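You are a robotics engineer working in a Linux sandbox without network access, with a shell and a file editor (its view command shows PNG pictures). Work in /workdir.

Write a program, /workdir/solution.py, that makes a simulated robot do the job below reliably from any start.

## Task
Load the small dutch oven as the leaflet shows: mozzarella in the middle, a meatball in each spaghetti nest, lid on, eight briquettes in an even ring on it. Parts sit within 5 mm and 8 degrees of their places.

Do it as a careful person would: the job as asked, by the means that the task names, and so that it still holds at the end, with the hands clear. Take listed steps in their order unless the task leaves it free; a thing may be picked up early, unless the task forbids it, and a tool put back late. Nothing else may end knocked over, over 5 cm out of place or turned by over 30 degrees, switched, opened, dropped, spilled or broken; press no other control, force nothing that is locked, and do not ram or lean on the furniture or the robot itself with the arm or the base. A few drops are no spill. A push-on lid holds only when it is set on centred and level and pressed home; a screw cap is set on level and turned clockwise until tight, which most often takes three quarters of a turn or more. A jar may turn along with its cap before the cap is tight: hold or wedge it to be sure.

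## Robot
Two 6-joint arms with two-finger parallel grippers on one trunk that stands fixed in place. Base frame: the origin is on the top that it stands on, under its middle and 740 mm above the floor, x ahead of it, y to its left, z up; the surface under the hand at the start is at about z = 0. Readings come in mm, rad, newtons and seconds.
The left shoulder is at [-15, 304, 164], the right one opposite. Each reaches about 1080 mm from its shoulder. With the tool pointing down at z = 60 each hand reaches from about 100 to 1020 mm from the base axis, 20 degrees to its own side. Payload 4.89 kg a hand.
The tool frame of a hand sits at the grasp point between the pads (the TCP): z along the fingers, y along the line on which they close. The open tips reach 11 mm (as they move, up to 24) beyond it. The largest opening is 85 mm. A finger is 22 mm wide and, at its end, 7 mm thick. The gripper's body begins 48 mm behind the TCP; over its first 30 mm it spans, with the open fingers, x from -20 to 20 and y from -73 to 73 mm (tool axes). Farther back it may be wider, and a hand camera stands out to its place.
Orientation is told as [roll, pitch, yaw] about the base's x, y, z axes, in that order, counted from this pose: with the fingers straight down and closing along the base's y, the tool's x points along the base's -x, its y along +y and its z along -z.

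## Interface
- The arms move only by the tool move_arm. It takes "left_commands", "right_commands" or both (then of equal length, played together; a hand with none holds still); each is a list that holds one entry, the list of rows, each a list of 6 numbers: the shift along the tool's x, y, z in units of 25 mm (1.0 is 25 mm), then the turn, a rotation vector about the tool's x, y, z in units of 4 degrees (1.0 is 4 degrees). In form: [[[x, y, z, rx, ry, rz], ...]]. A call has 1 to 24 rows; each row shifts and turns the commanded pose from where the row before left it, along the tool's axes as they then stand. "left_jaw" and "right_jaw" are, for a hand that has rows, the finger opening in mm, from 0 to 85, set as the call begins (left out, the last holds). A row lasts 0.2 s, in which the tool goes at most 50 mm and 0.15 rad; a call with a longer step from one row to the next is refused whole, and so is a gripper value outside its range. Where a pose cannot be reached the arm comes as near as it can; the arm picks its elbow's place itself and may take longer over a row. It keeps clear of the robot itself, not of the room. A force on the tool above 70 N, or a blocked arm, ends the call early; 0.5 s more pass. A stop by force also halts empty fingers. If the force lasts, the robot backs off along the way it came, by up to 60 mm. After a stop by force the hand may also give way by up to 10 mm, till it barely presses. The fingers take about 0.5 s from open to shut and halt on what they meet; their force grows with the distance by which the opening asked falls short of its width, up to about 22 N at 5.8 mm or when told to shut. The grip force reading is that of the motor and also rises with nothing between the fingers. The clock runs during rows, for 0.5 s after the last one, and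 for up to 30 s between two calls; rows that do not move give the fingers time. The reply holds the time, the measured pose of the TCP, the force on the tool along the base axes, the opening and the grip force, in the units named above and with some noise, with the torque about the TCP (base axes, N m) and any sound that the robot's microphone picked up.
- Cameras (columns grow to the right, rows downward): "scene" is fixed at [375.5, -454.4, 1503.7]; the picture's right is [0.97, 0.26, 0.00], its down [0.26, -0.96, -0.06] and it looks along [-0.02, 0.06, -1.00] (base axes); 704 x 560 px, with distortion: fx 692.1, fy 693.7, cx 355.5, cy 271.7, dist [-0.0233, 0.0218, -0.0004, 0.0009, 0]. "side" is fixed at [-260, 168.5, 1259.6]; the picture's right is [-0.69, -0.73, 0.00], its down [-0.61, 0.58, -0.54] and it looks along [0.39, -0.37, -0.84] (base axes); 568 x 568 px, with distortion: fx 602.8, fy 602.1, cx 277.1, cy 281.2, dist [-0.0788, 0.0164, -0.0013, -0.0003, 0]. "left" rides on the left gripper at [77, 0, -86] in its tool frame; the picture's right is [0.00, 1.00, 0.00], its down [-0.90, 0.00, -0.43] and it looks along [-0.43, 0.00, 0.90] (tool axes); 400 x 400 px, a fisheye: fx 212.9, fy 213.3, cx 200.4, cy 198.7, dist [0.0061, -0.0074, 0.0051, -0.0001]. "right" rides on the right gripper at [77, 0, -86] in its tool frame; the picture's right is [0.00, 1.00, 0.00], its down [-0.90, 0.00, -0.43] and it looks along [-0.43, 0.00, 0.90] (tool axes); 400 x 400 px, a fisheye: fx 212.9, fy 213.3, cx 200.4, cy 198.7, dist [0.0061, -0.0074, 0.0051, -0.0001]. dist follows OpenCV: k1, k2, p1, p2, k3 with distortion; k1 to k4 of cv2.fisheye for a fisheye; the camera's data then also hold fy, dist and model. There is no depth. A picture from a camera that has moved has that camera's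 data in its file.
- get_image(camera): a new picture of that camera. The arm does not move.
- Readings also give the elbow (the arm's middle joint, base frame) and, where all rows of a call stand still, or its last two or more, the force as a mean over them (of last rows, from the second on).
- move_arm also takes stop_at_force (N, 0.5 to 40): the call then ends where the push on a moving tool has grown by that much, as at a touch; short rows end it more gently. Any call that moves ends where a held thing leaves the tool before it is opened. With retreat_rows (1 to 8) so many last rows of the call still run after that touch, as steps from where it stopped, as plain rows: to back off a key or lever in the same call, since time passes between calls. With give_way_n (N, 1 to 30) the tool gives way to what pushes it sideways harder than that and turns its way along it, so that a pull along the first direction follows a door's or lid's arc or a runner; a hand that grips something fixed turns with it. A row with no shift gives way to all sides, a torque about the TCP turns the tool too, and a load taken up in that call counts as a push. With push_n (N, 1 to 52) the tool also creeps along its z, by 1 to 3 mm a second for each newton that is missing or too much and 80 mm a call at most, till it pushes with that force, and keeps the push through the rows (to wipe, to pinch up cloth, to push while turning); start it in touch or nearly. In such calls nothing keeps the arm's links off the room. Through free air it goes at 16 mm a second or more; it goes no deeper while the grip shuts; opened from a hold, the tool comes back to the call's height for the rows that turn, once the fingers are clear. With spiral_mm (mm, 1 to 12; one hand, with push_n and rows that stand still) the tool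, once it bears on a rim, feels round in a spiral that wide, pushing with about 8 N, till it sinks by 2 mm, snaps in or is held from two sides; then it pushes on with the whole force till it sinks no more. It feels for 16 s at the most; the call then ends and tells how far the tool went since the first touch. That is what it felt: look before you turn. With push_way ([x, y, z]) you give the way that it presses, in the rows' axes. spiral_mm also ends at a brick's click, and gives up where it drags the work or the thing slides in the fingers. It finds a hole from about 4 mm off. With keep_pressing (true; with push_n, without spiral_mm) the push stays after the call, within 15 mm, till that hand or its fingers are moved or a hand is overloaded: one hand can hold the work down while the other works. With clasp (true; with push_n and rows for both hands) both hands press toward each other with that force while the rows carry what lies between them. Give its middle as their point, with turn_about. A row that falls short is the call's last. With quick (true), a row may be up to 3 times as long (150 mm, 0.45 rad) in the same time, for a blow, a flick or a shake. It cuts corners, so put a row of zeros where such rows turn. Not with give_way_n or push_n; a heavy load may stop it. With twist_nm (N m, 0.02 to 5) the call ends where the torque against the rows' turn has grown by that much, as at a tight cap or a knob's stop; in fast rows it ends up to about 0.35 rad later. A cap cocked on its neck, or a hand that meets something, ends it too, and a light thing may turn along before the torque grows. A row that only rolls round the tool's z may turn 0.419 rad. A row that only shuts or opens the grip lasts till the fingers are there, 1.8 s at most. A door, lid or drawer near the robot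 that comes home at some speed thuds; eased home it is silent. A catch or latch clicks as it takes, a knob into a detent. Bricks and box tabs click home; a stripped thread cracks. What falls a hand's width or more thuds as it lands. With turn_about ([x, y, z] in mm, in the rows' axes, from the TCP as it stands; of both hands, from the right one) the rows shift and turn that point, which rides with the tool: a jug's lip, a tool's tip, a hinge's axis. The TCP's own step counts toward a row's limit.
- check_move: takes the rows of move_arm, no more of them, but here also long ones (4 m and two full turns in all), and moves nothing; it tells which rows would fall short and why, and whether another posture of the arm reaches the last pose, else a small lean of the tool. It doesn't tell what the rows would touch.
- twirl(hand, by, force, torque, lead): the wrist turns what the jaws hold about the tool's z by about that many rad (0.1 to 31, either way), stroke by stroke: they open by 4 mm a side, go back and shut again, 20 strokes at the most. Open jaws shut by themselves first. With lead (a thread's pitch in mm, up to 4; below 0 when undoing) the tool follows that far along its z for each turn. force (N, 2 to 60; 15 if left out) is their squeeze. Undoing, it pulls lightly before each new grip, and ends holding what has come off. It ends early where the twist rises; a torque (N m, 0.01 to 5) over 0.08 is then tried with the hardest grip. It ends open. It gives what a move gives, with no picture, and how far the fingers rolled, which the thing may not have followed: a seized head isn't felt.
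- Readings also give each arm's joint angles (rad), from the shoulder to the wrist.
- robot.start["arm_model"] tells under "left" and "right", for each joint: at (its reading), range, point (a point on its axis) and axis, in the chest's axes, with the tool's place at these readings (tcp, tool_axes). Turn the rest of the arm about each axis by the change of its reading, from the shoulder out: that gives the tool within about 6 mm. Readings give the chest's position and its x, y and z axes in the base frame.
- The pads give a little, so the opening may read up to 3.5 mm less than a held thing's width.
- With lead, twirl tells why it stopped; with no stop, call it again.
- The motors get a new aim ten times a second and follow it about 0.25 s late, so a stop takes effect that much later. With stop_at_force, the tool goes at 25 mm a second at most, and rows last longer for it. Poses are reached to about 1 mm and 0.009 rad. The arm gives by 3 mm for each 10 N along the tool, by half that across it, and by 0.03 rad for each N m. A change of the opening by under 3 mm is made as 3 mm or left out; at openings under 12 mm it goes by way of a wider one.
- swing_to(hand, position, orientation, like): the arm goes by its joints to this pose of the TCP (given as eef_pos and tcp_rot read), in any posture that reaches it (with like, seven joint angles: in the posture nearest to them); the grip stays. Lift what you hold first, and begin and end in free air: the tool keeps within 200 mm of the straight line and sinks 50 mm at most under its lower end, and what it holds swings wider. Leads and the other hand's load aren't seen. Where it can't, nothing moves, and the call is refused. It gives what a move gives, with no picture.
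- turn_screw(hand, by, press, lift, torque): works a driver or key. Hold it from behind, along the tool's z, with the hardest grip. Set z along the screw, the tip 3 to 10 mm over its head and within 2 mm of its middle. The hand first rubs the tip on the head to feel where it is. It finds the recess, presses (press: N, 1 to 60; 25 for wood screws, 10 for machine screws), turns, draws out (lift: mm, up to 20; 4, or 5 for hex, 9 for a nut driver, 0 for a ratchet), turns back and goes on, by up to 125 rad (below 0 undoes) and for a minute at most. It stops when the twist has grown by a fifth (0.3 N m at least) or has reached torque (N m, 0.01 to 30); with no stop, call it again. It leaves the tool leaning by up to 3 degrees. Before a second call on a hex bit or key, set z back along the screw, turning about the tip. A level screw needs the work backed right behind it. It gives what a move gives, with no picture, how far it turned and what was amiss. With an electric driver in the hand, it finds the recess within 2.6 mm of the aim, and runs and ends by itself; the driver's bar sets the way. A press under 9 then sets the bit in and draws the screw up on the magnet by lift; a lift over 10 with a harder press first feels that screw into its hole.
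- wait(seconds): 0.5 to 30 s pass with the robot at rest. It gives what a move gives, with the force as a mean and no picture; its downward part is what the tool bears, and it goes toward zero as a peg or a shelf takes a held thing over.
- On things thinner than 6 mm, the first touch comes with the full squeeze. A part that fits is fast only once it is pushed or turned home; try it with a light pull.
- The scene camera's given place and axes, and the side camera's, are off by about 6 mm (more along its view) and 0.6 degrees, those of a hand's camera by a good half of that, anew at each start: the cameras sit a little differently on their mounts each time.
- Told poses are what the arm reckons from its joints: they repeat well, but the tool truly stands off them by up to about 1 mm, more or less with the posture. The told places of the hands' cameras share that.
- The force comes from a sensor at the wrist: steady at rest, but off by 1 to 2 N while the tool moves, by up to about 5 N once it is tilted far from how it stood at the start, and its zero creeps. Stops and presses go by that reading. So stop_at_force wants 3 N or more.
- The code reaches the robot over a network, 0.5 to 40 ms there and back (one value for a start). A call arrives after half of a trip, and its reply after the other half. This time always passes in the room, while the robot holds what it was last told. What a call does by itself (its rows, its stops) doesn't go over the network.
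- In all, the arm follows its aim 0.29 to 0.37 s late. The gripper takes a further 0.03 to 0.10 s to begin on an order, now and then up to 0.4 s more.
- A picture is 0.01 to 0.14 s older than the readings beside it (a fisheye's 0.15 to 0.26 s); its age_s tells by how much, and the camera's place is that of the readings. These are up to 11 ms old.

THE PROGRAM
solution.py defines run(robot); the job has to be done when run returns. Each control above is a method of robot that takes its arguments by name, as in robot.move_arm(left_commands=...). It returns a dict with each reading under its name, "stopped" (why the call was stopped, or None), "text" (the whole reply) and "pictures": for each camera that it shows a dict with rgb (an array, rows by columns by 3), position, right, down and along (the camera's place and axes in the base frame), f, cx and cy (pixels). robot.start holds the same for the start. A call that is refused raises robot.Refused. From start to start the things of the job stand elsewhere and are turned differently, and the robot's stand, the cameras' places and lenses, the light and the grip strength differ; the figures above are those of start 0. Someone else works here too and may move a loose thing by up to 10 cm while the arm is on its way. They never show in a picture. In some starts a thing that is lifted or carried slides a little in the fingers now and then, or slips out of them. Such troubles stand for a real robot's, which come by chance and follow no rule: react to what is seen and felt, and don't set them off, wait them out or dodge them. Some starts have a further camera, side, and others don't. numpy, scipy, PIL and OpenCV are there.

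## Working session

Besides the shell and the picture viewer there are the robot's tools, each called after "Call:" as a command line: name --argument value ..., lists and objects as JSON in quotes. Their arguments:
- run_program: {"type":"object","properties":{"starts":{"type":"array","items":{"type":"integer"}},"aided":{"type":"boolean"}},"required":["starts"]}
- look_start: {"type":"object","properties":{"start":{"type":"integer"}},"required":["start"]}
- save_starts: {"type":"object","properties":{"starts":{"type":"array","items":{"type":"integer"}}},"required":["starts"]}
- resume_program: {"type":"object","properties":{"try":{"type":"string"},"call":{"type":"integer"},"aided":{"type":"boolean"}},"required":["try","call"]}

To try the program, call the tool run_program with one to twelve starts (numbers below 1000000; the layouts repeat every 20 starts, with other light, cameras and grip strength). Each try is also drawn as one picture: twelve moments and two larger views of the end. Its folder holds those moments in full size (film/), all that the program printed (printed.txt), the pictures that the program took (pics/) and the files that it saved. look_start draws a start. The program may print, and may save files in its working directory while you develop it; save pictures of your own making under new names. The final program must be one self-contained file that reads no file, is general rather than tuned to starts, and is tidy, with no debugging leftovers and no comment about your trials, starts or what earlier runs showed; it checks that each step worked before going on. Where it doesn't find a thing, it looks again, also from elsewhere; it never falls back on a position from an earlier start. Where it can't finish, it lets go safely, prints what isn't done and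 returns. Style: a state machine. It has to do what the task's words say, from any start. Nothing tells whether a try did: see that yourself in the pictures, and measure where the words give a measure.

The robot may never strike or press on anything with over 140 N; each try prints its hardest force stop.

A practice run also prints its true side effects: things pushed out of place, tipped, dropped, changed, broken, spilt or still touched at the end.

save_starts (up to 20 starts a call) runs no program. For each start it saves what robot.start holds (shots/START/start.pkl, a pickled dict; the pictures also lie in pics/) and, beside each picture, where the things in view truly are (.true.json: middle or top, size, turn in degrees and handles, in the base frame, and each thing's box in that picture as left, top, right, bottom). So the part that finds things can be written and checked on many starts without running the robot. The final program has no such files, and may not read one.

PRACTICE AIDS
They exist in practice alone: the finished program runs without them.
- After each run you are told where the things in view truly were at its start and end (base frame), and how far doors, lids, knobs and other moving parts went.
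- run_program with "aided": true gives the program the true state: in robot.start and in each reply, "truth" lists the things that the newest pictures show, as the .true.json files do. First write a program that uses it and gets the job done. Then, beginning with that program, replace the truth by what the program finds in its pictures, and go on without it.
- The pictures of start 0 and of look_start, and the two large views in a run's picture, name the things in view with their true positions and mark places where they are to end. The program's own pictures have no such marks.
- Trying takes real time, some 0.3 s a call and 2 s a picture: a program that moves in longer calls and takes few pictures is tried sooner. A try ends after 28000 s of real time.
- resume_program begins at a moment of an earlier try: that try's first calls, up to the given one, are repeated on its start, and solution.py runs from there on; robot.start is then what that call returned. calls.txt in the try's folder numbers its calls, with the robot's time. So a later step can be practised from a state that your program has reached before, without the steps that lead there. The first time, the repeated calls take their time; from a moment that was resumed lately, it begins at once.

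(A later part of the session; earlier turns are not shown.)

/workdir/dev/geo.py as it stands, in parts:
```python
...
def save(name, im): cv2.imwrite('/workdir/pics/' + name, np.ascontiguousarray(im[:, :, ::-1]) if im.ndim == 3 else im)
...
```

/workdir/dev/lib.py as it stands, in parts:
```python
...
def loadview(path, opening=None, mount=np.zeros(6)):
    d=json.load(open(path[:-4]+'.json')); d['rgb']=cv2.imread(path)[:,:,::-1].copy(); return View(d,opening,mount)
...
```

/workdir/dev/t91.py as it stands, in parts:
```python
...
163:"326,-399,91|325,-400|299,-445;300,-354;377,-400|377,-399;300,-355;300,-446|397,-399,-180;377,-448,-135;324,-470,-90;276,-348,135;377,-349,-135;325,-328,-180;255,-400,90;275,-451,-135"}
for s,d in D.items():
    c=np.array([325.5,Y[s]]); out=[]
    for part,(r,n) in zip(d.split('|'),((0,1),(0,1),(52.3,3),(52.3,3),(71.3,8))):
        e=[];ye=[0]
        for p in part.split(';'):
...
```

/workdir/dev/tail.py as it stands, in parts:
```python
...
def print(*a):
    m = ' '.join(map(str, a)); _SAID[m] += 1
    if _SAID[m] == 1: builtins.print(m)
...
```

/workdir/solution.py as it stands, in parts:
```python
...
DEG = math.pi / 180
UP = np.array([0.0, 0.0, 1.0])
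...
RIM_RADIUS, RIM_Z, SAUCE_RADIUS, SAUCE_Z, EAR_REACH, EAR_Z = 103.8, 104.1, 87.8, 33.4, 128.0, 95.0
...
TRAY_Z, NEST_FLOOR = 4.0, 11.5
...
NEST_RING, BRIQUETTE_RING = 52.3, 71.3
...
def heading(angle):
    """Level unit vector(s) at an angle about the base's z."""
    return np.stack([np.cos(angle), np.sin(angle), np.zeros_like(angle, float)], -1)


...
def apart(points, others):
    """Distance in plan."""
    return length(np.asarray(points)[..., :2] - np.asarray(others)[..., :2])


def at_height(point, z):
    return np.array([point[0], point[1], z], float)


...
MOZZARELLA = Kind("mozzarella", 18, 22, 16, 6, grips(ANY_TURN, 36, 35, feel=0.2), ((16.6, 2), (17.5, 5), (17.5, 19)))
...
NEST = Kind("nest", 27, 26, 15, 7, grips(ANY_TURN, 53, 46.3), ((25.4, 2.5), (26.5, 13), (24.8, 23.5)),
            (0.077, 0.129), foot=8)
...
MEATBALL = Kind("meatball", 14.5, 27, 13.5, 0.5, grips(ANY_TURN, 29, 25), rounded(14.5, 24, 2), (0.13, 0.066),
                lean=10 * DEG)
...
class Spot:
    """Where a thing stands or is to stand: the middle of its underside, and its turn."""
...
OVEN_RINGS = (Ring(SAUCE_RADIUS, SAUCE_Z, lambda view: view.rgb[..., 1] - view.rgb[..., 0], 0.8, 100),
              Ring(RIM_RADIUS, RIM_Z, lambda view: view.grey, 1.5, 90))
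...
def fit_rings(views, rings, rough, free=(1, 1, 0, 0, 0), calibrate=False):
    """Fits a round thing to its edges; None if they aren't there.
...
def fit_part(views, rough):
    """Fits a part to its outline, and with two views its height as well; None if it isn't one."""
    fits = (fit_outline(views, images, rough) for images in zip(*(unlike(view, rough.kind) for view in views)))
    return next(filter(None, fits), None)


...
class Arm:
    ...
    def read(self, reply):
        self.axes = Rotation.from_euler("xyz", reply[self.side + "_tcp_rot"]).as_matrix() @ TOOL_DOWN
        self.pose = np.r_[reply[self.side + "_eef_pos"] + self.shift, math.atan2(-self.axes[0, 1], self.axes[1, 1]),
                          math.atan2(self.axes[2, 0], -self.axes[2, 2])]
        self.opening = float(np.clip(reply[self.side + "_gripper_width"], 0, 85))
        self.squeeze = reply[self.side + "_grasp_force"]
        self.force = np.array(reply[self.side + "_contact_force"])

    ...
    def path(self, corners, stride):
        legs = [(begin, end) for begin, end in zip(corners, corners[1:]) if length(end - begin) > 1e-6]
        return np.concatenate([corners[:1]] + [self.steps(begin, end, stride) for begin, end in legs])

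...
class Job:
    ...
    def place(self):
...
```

```bash
cd /workdir/dev; cmp ../solution.py ../solution_059.py && echo same; cat > t93.py <<'E'
from lib import *
np.set_printoptions(precision=1, suppress=True, linewidth=200)
out=[]
for s,y in ((166,-500),(172,-500)):
    c=np.array([325.,y,0]); last=None
    for f in sorted(glob.glob(f'/workdir/runs/060_start{s}/pics/*t.png')):
        if '/000_' in f: continue
        v=loadview(f,85)
        if apart(v.place,c)<45 and v.place[2]<300:
            fit=fit_rings([v],OVEN_RINGS,c,calibrate=True)
            if fit: last=f,v,fit
    f,v,fit=last; print(s,os.path.basename(f))
    want=at_height(fit[0],SAUCE_Z); m=fit_part([v],Spot(want,0,MOZZARELLA)); print('  mozz',m and m.place-want)
    for t in (0,120,240):
        want=at_height(fit[0]+heading(t*DEG)*NEST_RING,SAUCE_Z)
        n=fit_part([v],Spot(want,0,NEST)); b=fit_part([v],Spot(want+UP*NEST_FLOOR,0,MEATBALL))
        print('  ',t,'nest',n and (n.place-want)[:2],'ball',b and (b.place-want)[:2])
    out.append(cv2.imread(f)[:,:,::-1])
save('o93.png',np.hstack(out))
rows=[]
for s,lo,hi in ((166,0,400),(169,0,330),(172,0,330)):
    ims=[]
    for f in sorted(glob.glob(f'/workdir/runs/060_start{s}/pics/*t.png')):
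        n=int(os.path.basename(f)[:3])
        if 25<n<hi:
            im=cv2.resize(cv2.imread(f)[:,:,::-1],(125,125),interpolation=cv2.INTER_AREA).copy()
            cv2.putText(im,f'{s}:{n}',(2,12),0,0.42,(0,255,255),1); ims.append(im)
    while len(ims)%14: ims.append(ims[0]*0)
    rows+=[np.hstack(ims[i:i+14]) for i in range(0,len(ims),14)]
save('o93b.png',np.vstack(rows))
E
python t93.py
cat > t94.py <<'E'
import re
src=open('t91.py').read()
Y="{164:-100,165:0,166:-500,167:-300,168:-500,169:-250,170:0,171:-350,172:-500,173:-100}"
D='''{164:"325,-100,90|325,-101|300,-146;298,-56;378,-100|300,-146;299,-57;377,-99|398,-101,-90;377,-149,45;274,-50,-136;254,-100,-179;377,-49,-45;326,-29,90;276,-151,-135;327,-172,-90",
165:"326,2,-90|326,-1|300,-47;300,46;379,0|300,-45;299,44;379,1|326,73,0;276,52,45;326,-70,0;253,1,-90;375,53,-135;397,2,-180;377,-48,135;275,-50,135",
166:"327,-500,90|325,-501|299,-544;300,-455;378,-500|377,-499;298,-454|398,-499,-90;275,-450,-44;326,-571,180;275,-549,135;377,-449,-135;324,-428,-180;375,-550,-135;255,-500,90",
167:"326,-299,90|325,-299|297,-344;300,-254;378,-298|378,-298;300,-253;299,-342|398,-298,180;277,-248,-135;323,-370,0;255,-297,89;378,-248,-135;327,-227,0;376,-349,-46;275,-349,135",
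168:"327,-499,90|326,-502|298,-544;301,-455;379,-500|378,-500;300,-454;299,-544|396,-497,-90;254,-500,90;275,-449,-45;275,-550,-135;376,-450,135;325,-428,-180;376,-549,-135;325,-570,-180",
169:"277,-249,90|275,-252|251,-294;249,-206;329,-250|250,-293;329,-249;251,-206|348,-250,-90;278,-320,-1;226,-199,-45;226,-300,-45;327,-199,-45;276,-179,180;328,-299,45;204,-250,90",
170:"325,0,-90|325,0|299,-46;299,45;378,-1|299,-46;297,46;378,-1|397,1,-90;375,-51,-136;253,0,-91;275,-50,-135;375,50,-135;325,72,180;274,52,-135;324,-71,-90",
171:"326,-350,90|325,-349|300,-395;300,-305;376,-351|376,-350;298,-305;301,-396|398,-350,-90;377,-400,-135;275,-299,-135;327,-421,-180;376,-299,135;326,-278,180;255,-351,90;274,-401,-46",
172:"326,-498,-90||300,-543;376,-499;299,-454|297,-455;299,-544|254,-499,-90;326,-429,0;274,-450,-45;275,-549,-44;376,-448,135;396,-498,-90;375,-549,135;323,-570,180",
173:"325,-102,90|325,-100|301,-146;300,-55;379,-100|301,-144;301,-54;379,-101|398,-101,-90;378,-150,45;328,-171,0;275,-151,-135;377,-48,45;326,-29,90;274,-51,-135;254,-100,-180"}'''
tail=src[src.index('for s,d in D.items()'):].replace('[325.5,Y[s]]','[275.0 if s==169 else 325.0,Y[s]]').replace("        e=[];ye=[0]","        if not part: out.append('-'); continue\n        e=[];ye=[0]")
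exec('import math, numpy as np\nY='+Y+'\nD='+D+'\n'+tail)
E
python t94.py
```

```text
same
166 228_right.png
  mozz [ 0.3 -1.7  0. ]
   0 nest [-0.1 -0.6] ball [ 0.4 -0.1]
   120 nest [ 1.1 -0.9] ball [-0.5  0.1]
   240 nest [0.1 1. ] ball [-0.6  0.9]
172 268_right.png
  mozz [ 0.6 -0.7  0. ]
   0 nest [-1.2  0.2] ball [-1.1 -0.4]
   120 nest [-0.   0.2] ball [-1.3 -0. ]
   240 nest [1.5 2.1] ball [0.4 1. ]
164 ['0.0/0', '1.0/0', '1.5/0', '2.3/0', '2.1/1']
165 ['2.2/0', '1.4/0', '2.1/0', '2.0/0', '2.9/0']
166 ['2.0/0', '1.0/0', '1.3/0', '1.1/0', '2.0/1']
167 ['1.4/0', '1.0/0', '2.3/0', '3.3/0', '3.3/1']
168 ['2.2/0', '2.2/0', '2.2/0', '1.3/0', '3.0/0']
169 ['2.2/0', '2.0/0', '2.5/0', '2.6/0', '3.3/1']
170 ['0.0/0', '0.0/0', '1.2/0', '2.0/0', '1.7/1']
171 ['1.0/0', '1.0/0', '1.6/0', '2.3/0', '2.0/1']
172 ['2.2/0', '-', '2.6/0', '1.9/0', '2.4/1']
173 ['2.0/0', '0.0/0', '2.3/0', '2.5/0', '3.0/0']
```

View /workdir/pics/o93.png

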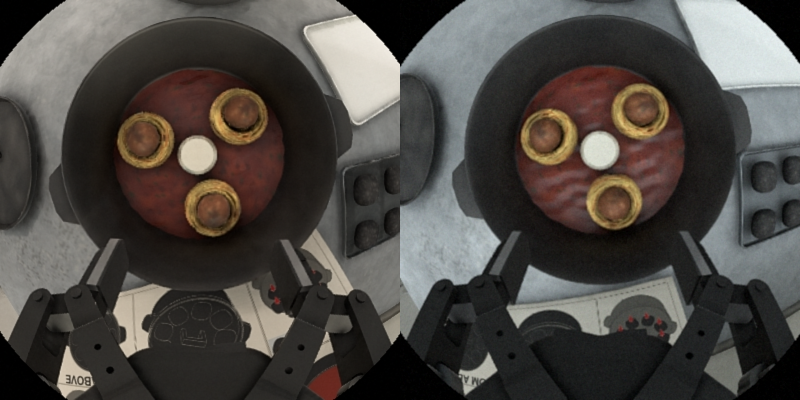

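View /workdir/pics/o93b.png

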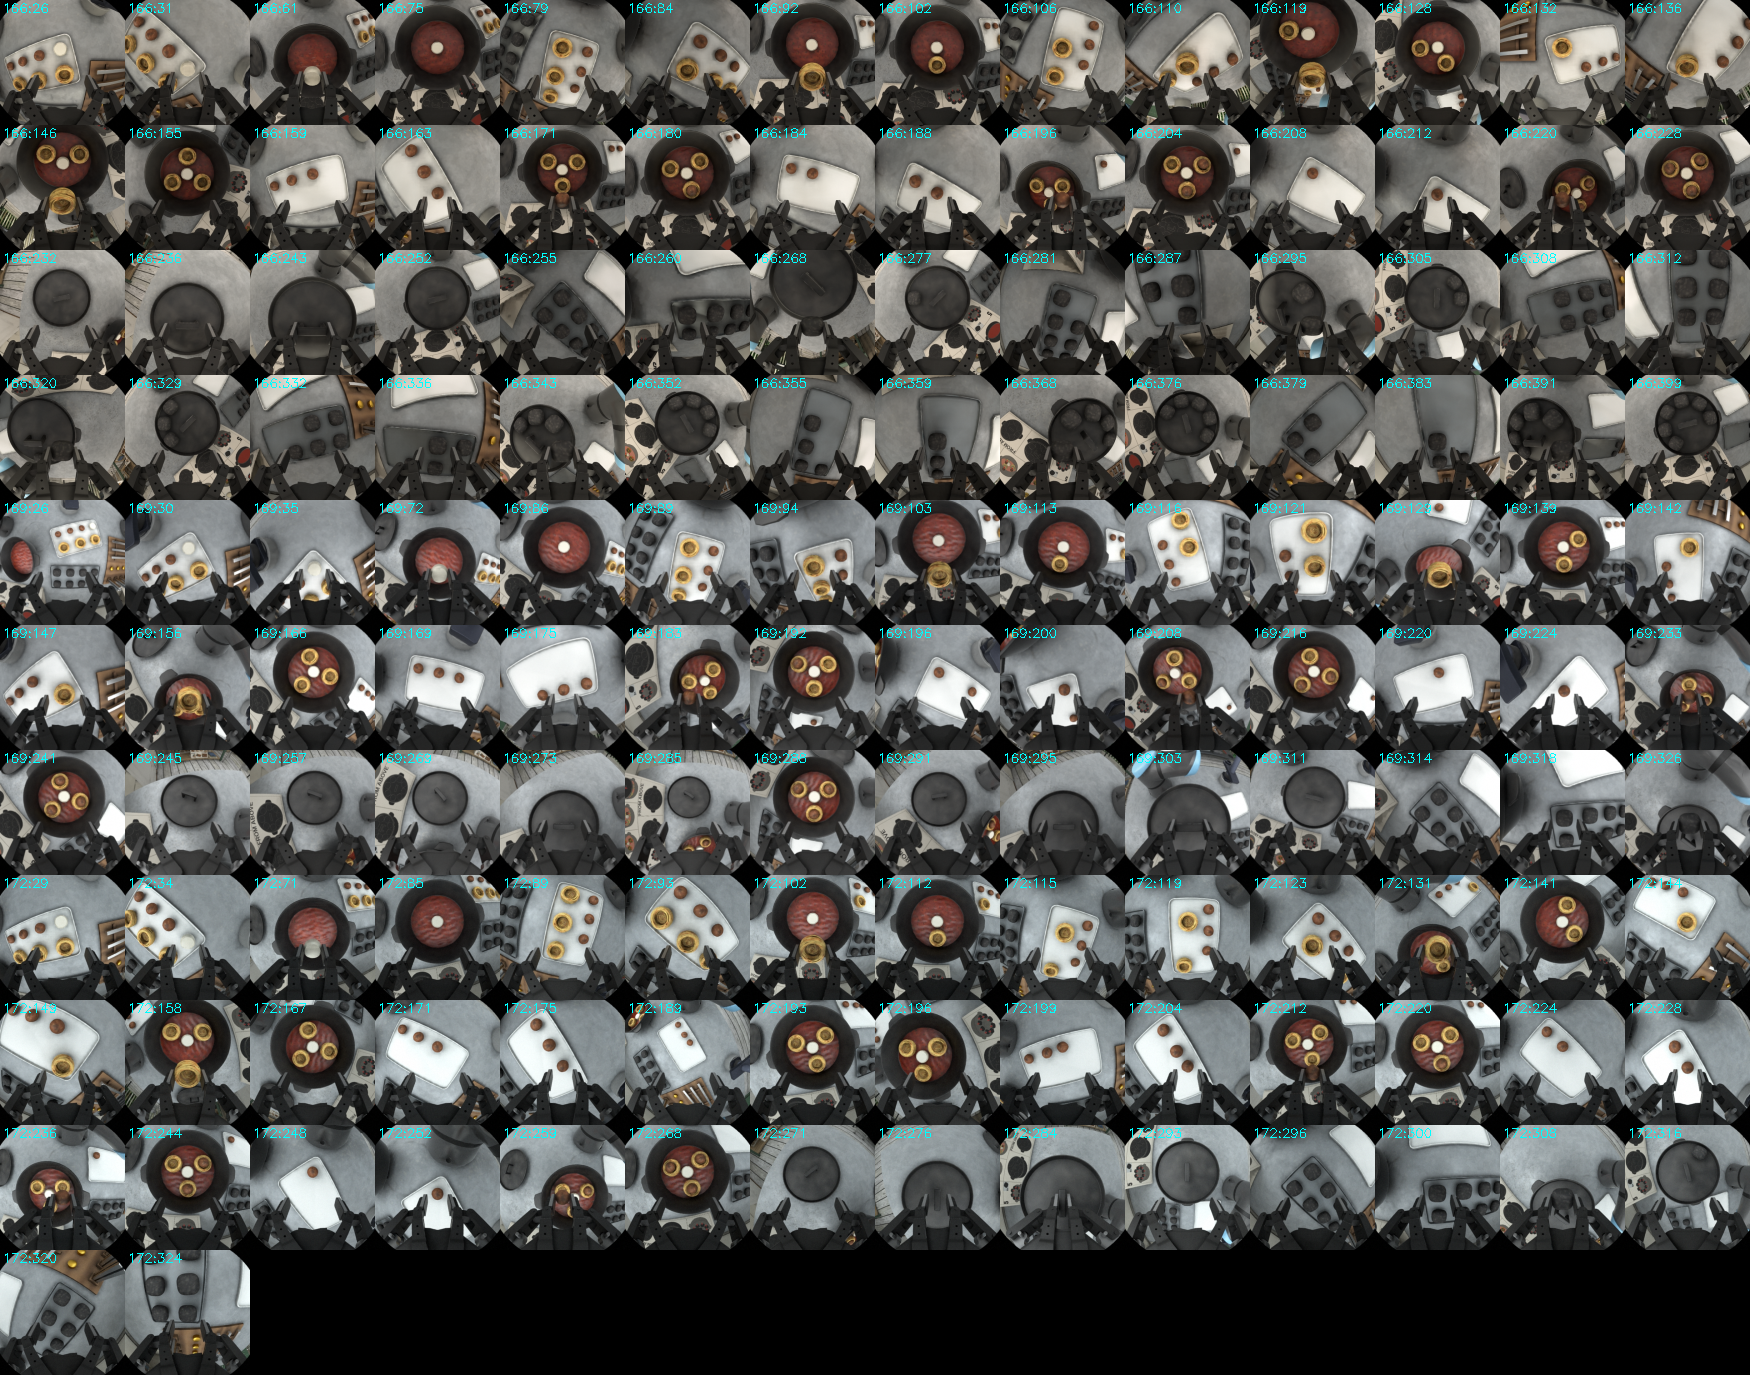

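```bash
cd /workdir/dev; cat > t95.py <<'E'
from lib import *
ims=[]
for f in sorted(glob.glob('/workdir/runs/060_start166/pics/*t.png')):
    if int(os.path.basename(f)[:3])>=399:
        im=cv2.resize(cv2.imread(f)[:,:,::-1],(190,190),interpolation=cv2.INTER_AREA).copy()
        cv2.putText(im,os.path.basename(f)[:5],(2,14),0,0.5,(0,255,255),1); ims.append(im)
while len(ims)%7: ims.append(ims[0]*0)
save('o95.png',np.vstack([np.hstack(ims[i:i+7]) for i in range(0,len(ims),7)]))
E
python t95.py; cd ..; cmp solution.py runs/060_start173/solution.py && echo "final file = file that was run"; grep -n -i "open(\|truth\|pickle\|imwrite\|trial" solution.py
```

```text
final file = file that was run
```

View /workdir/pics/o95.png

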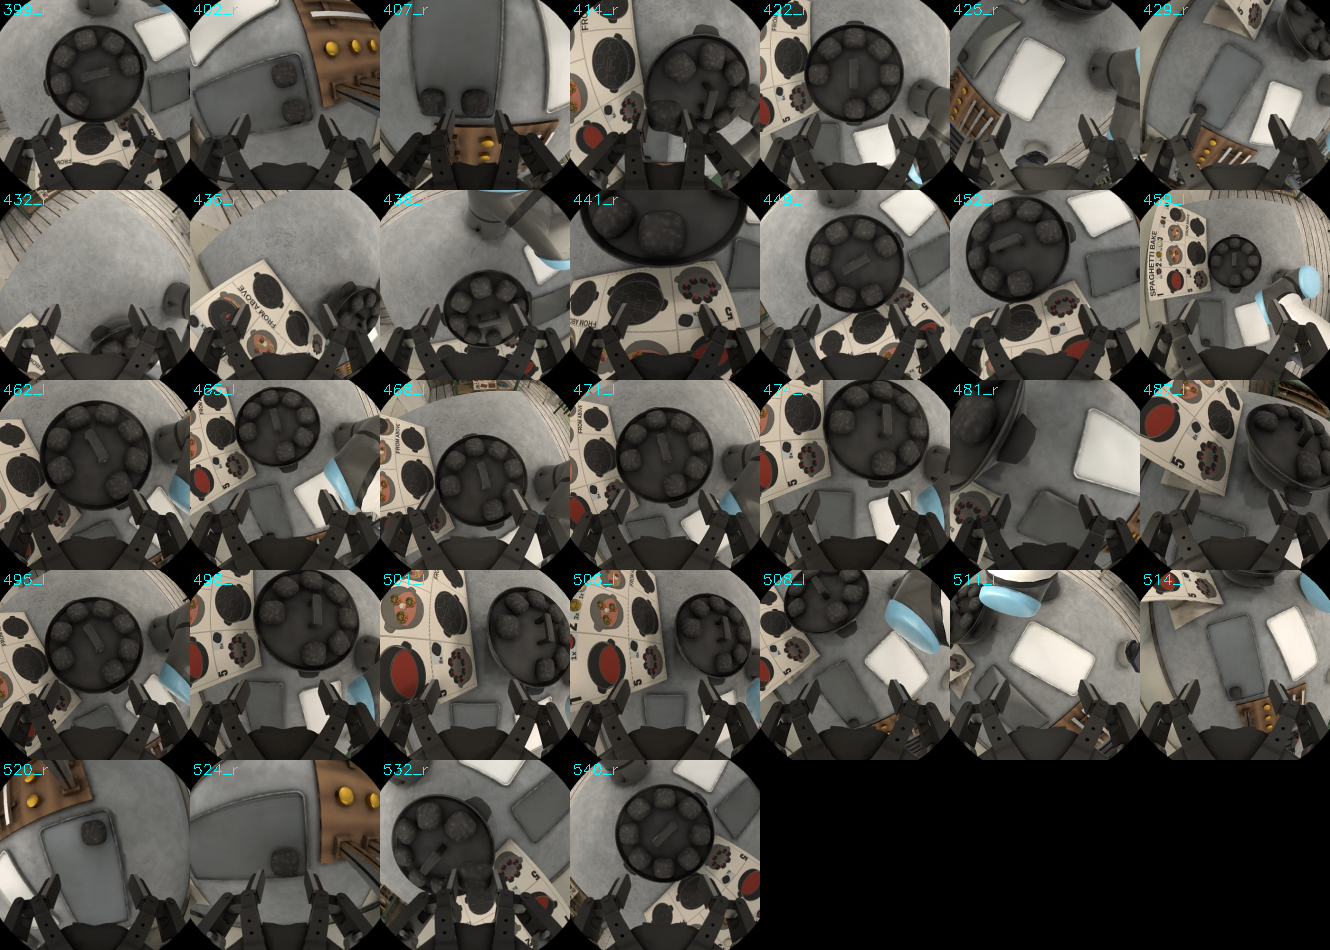

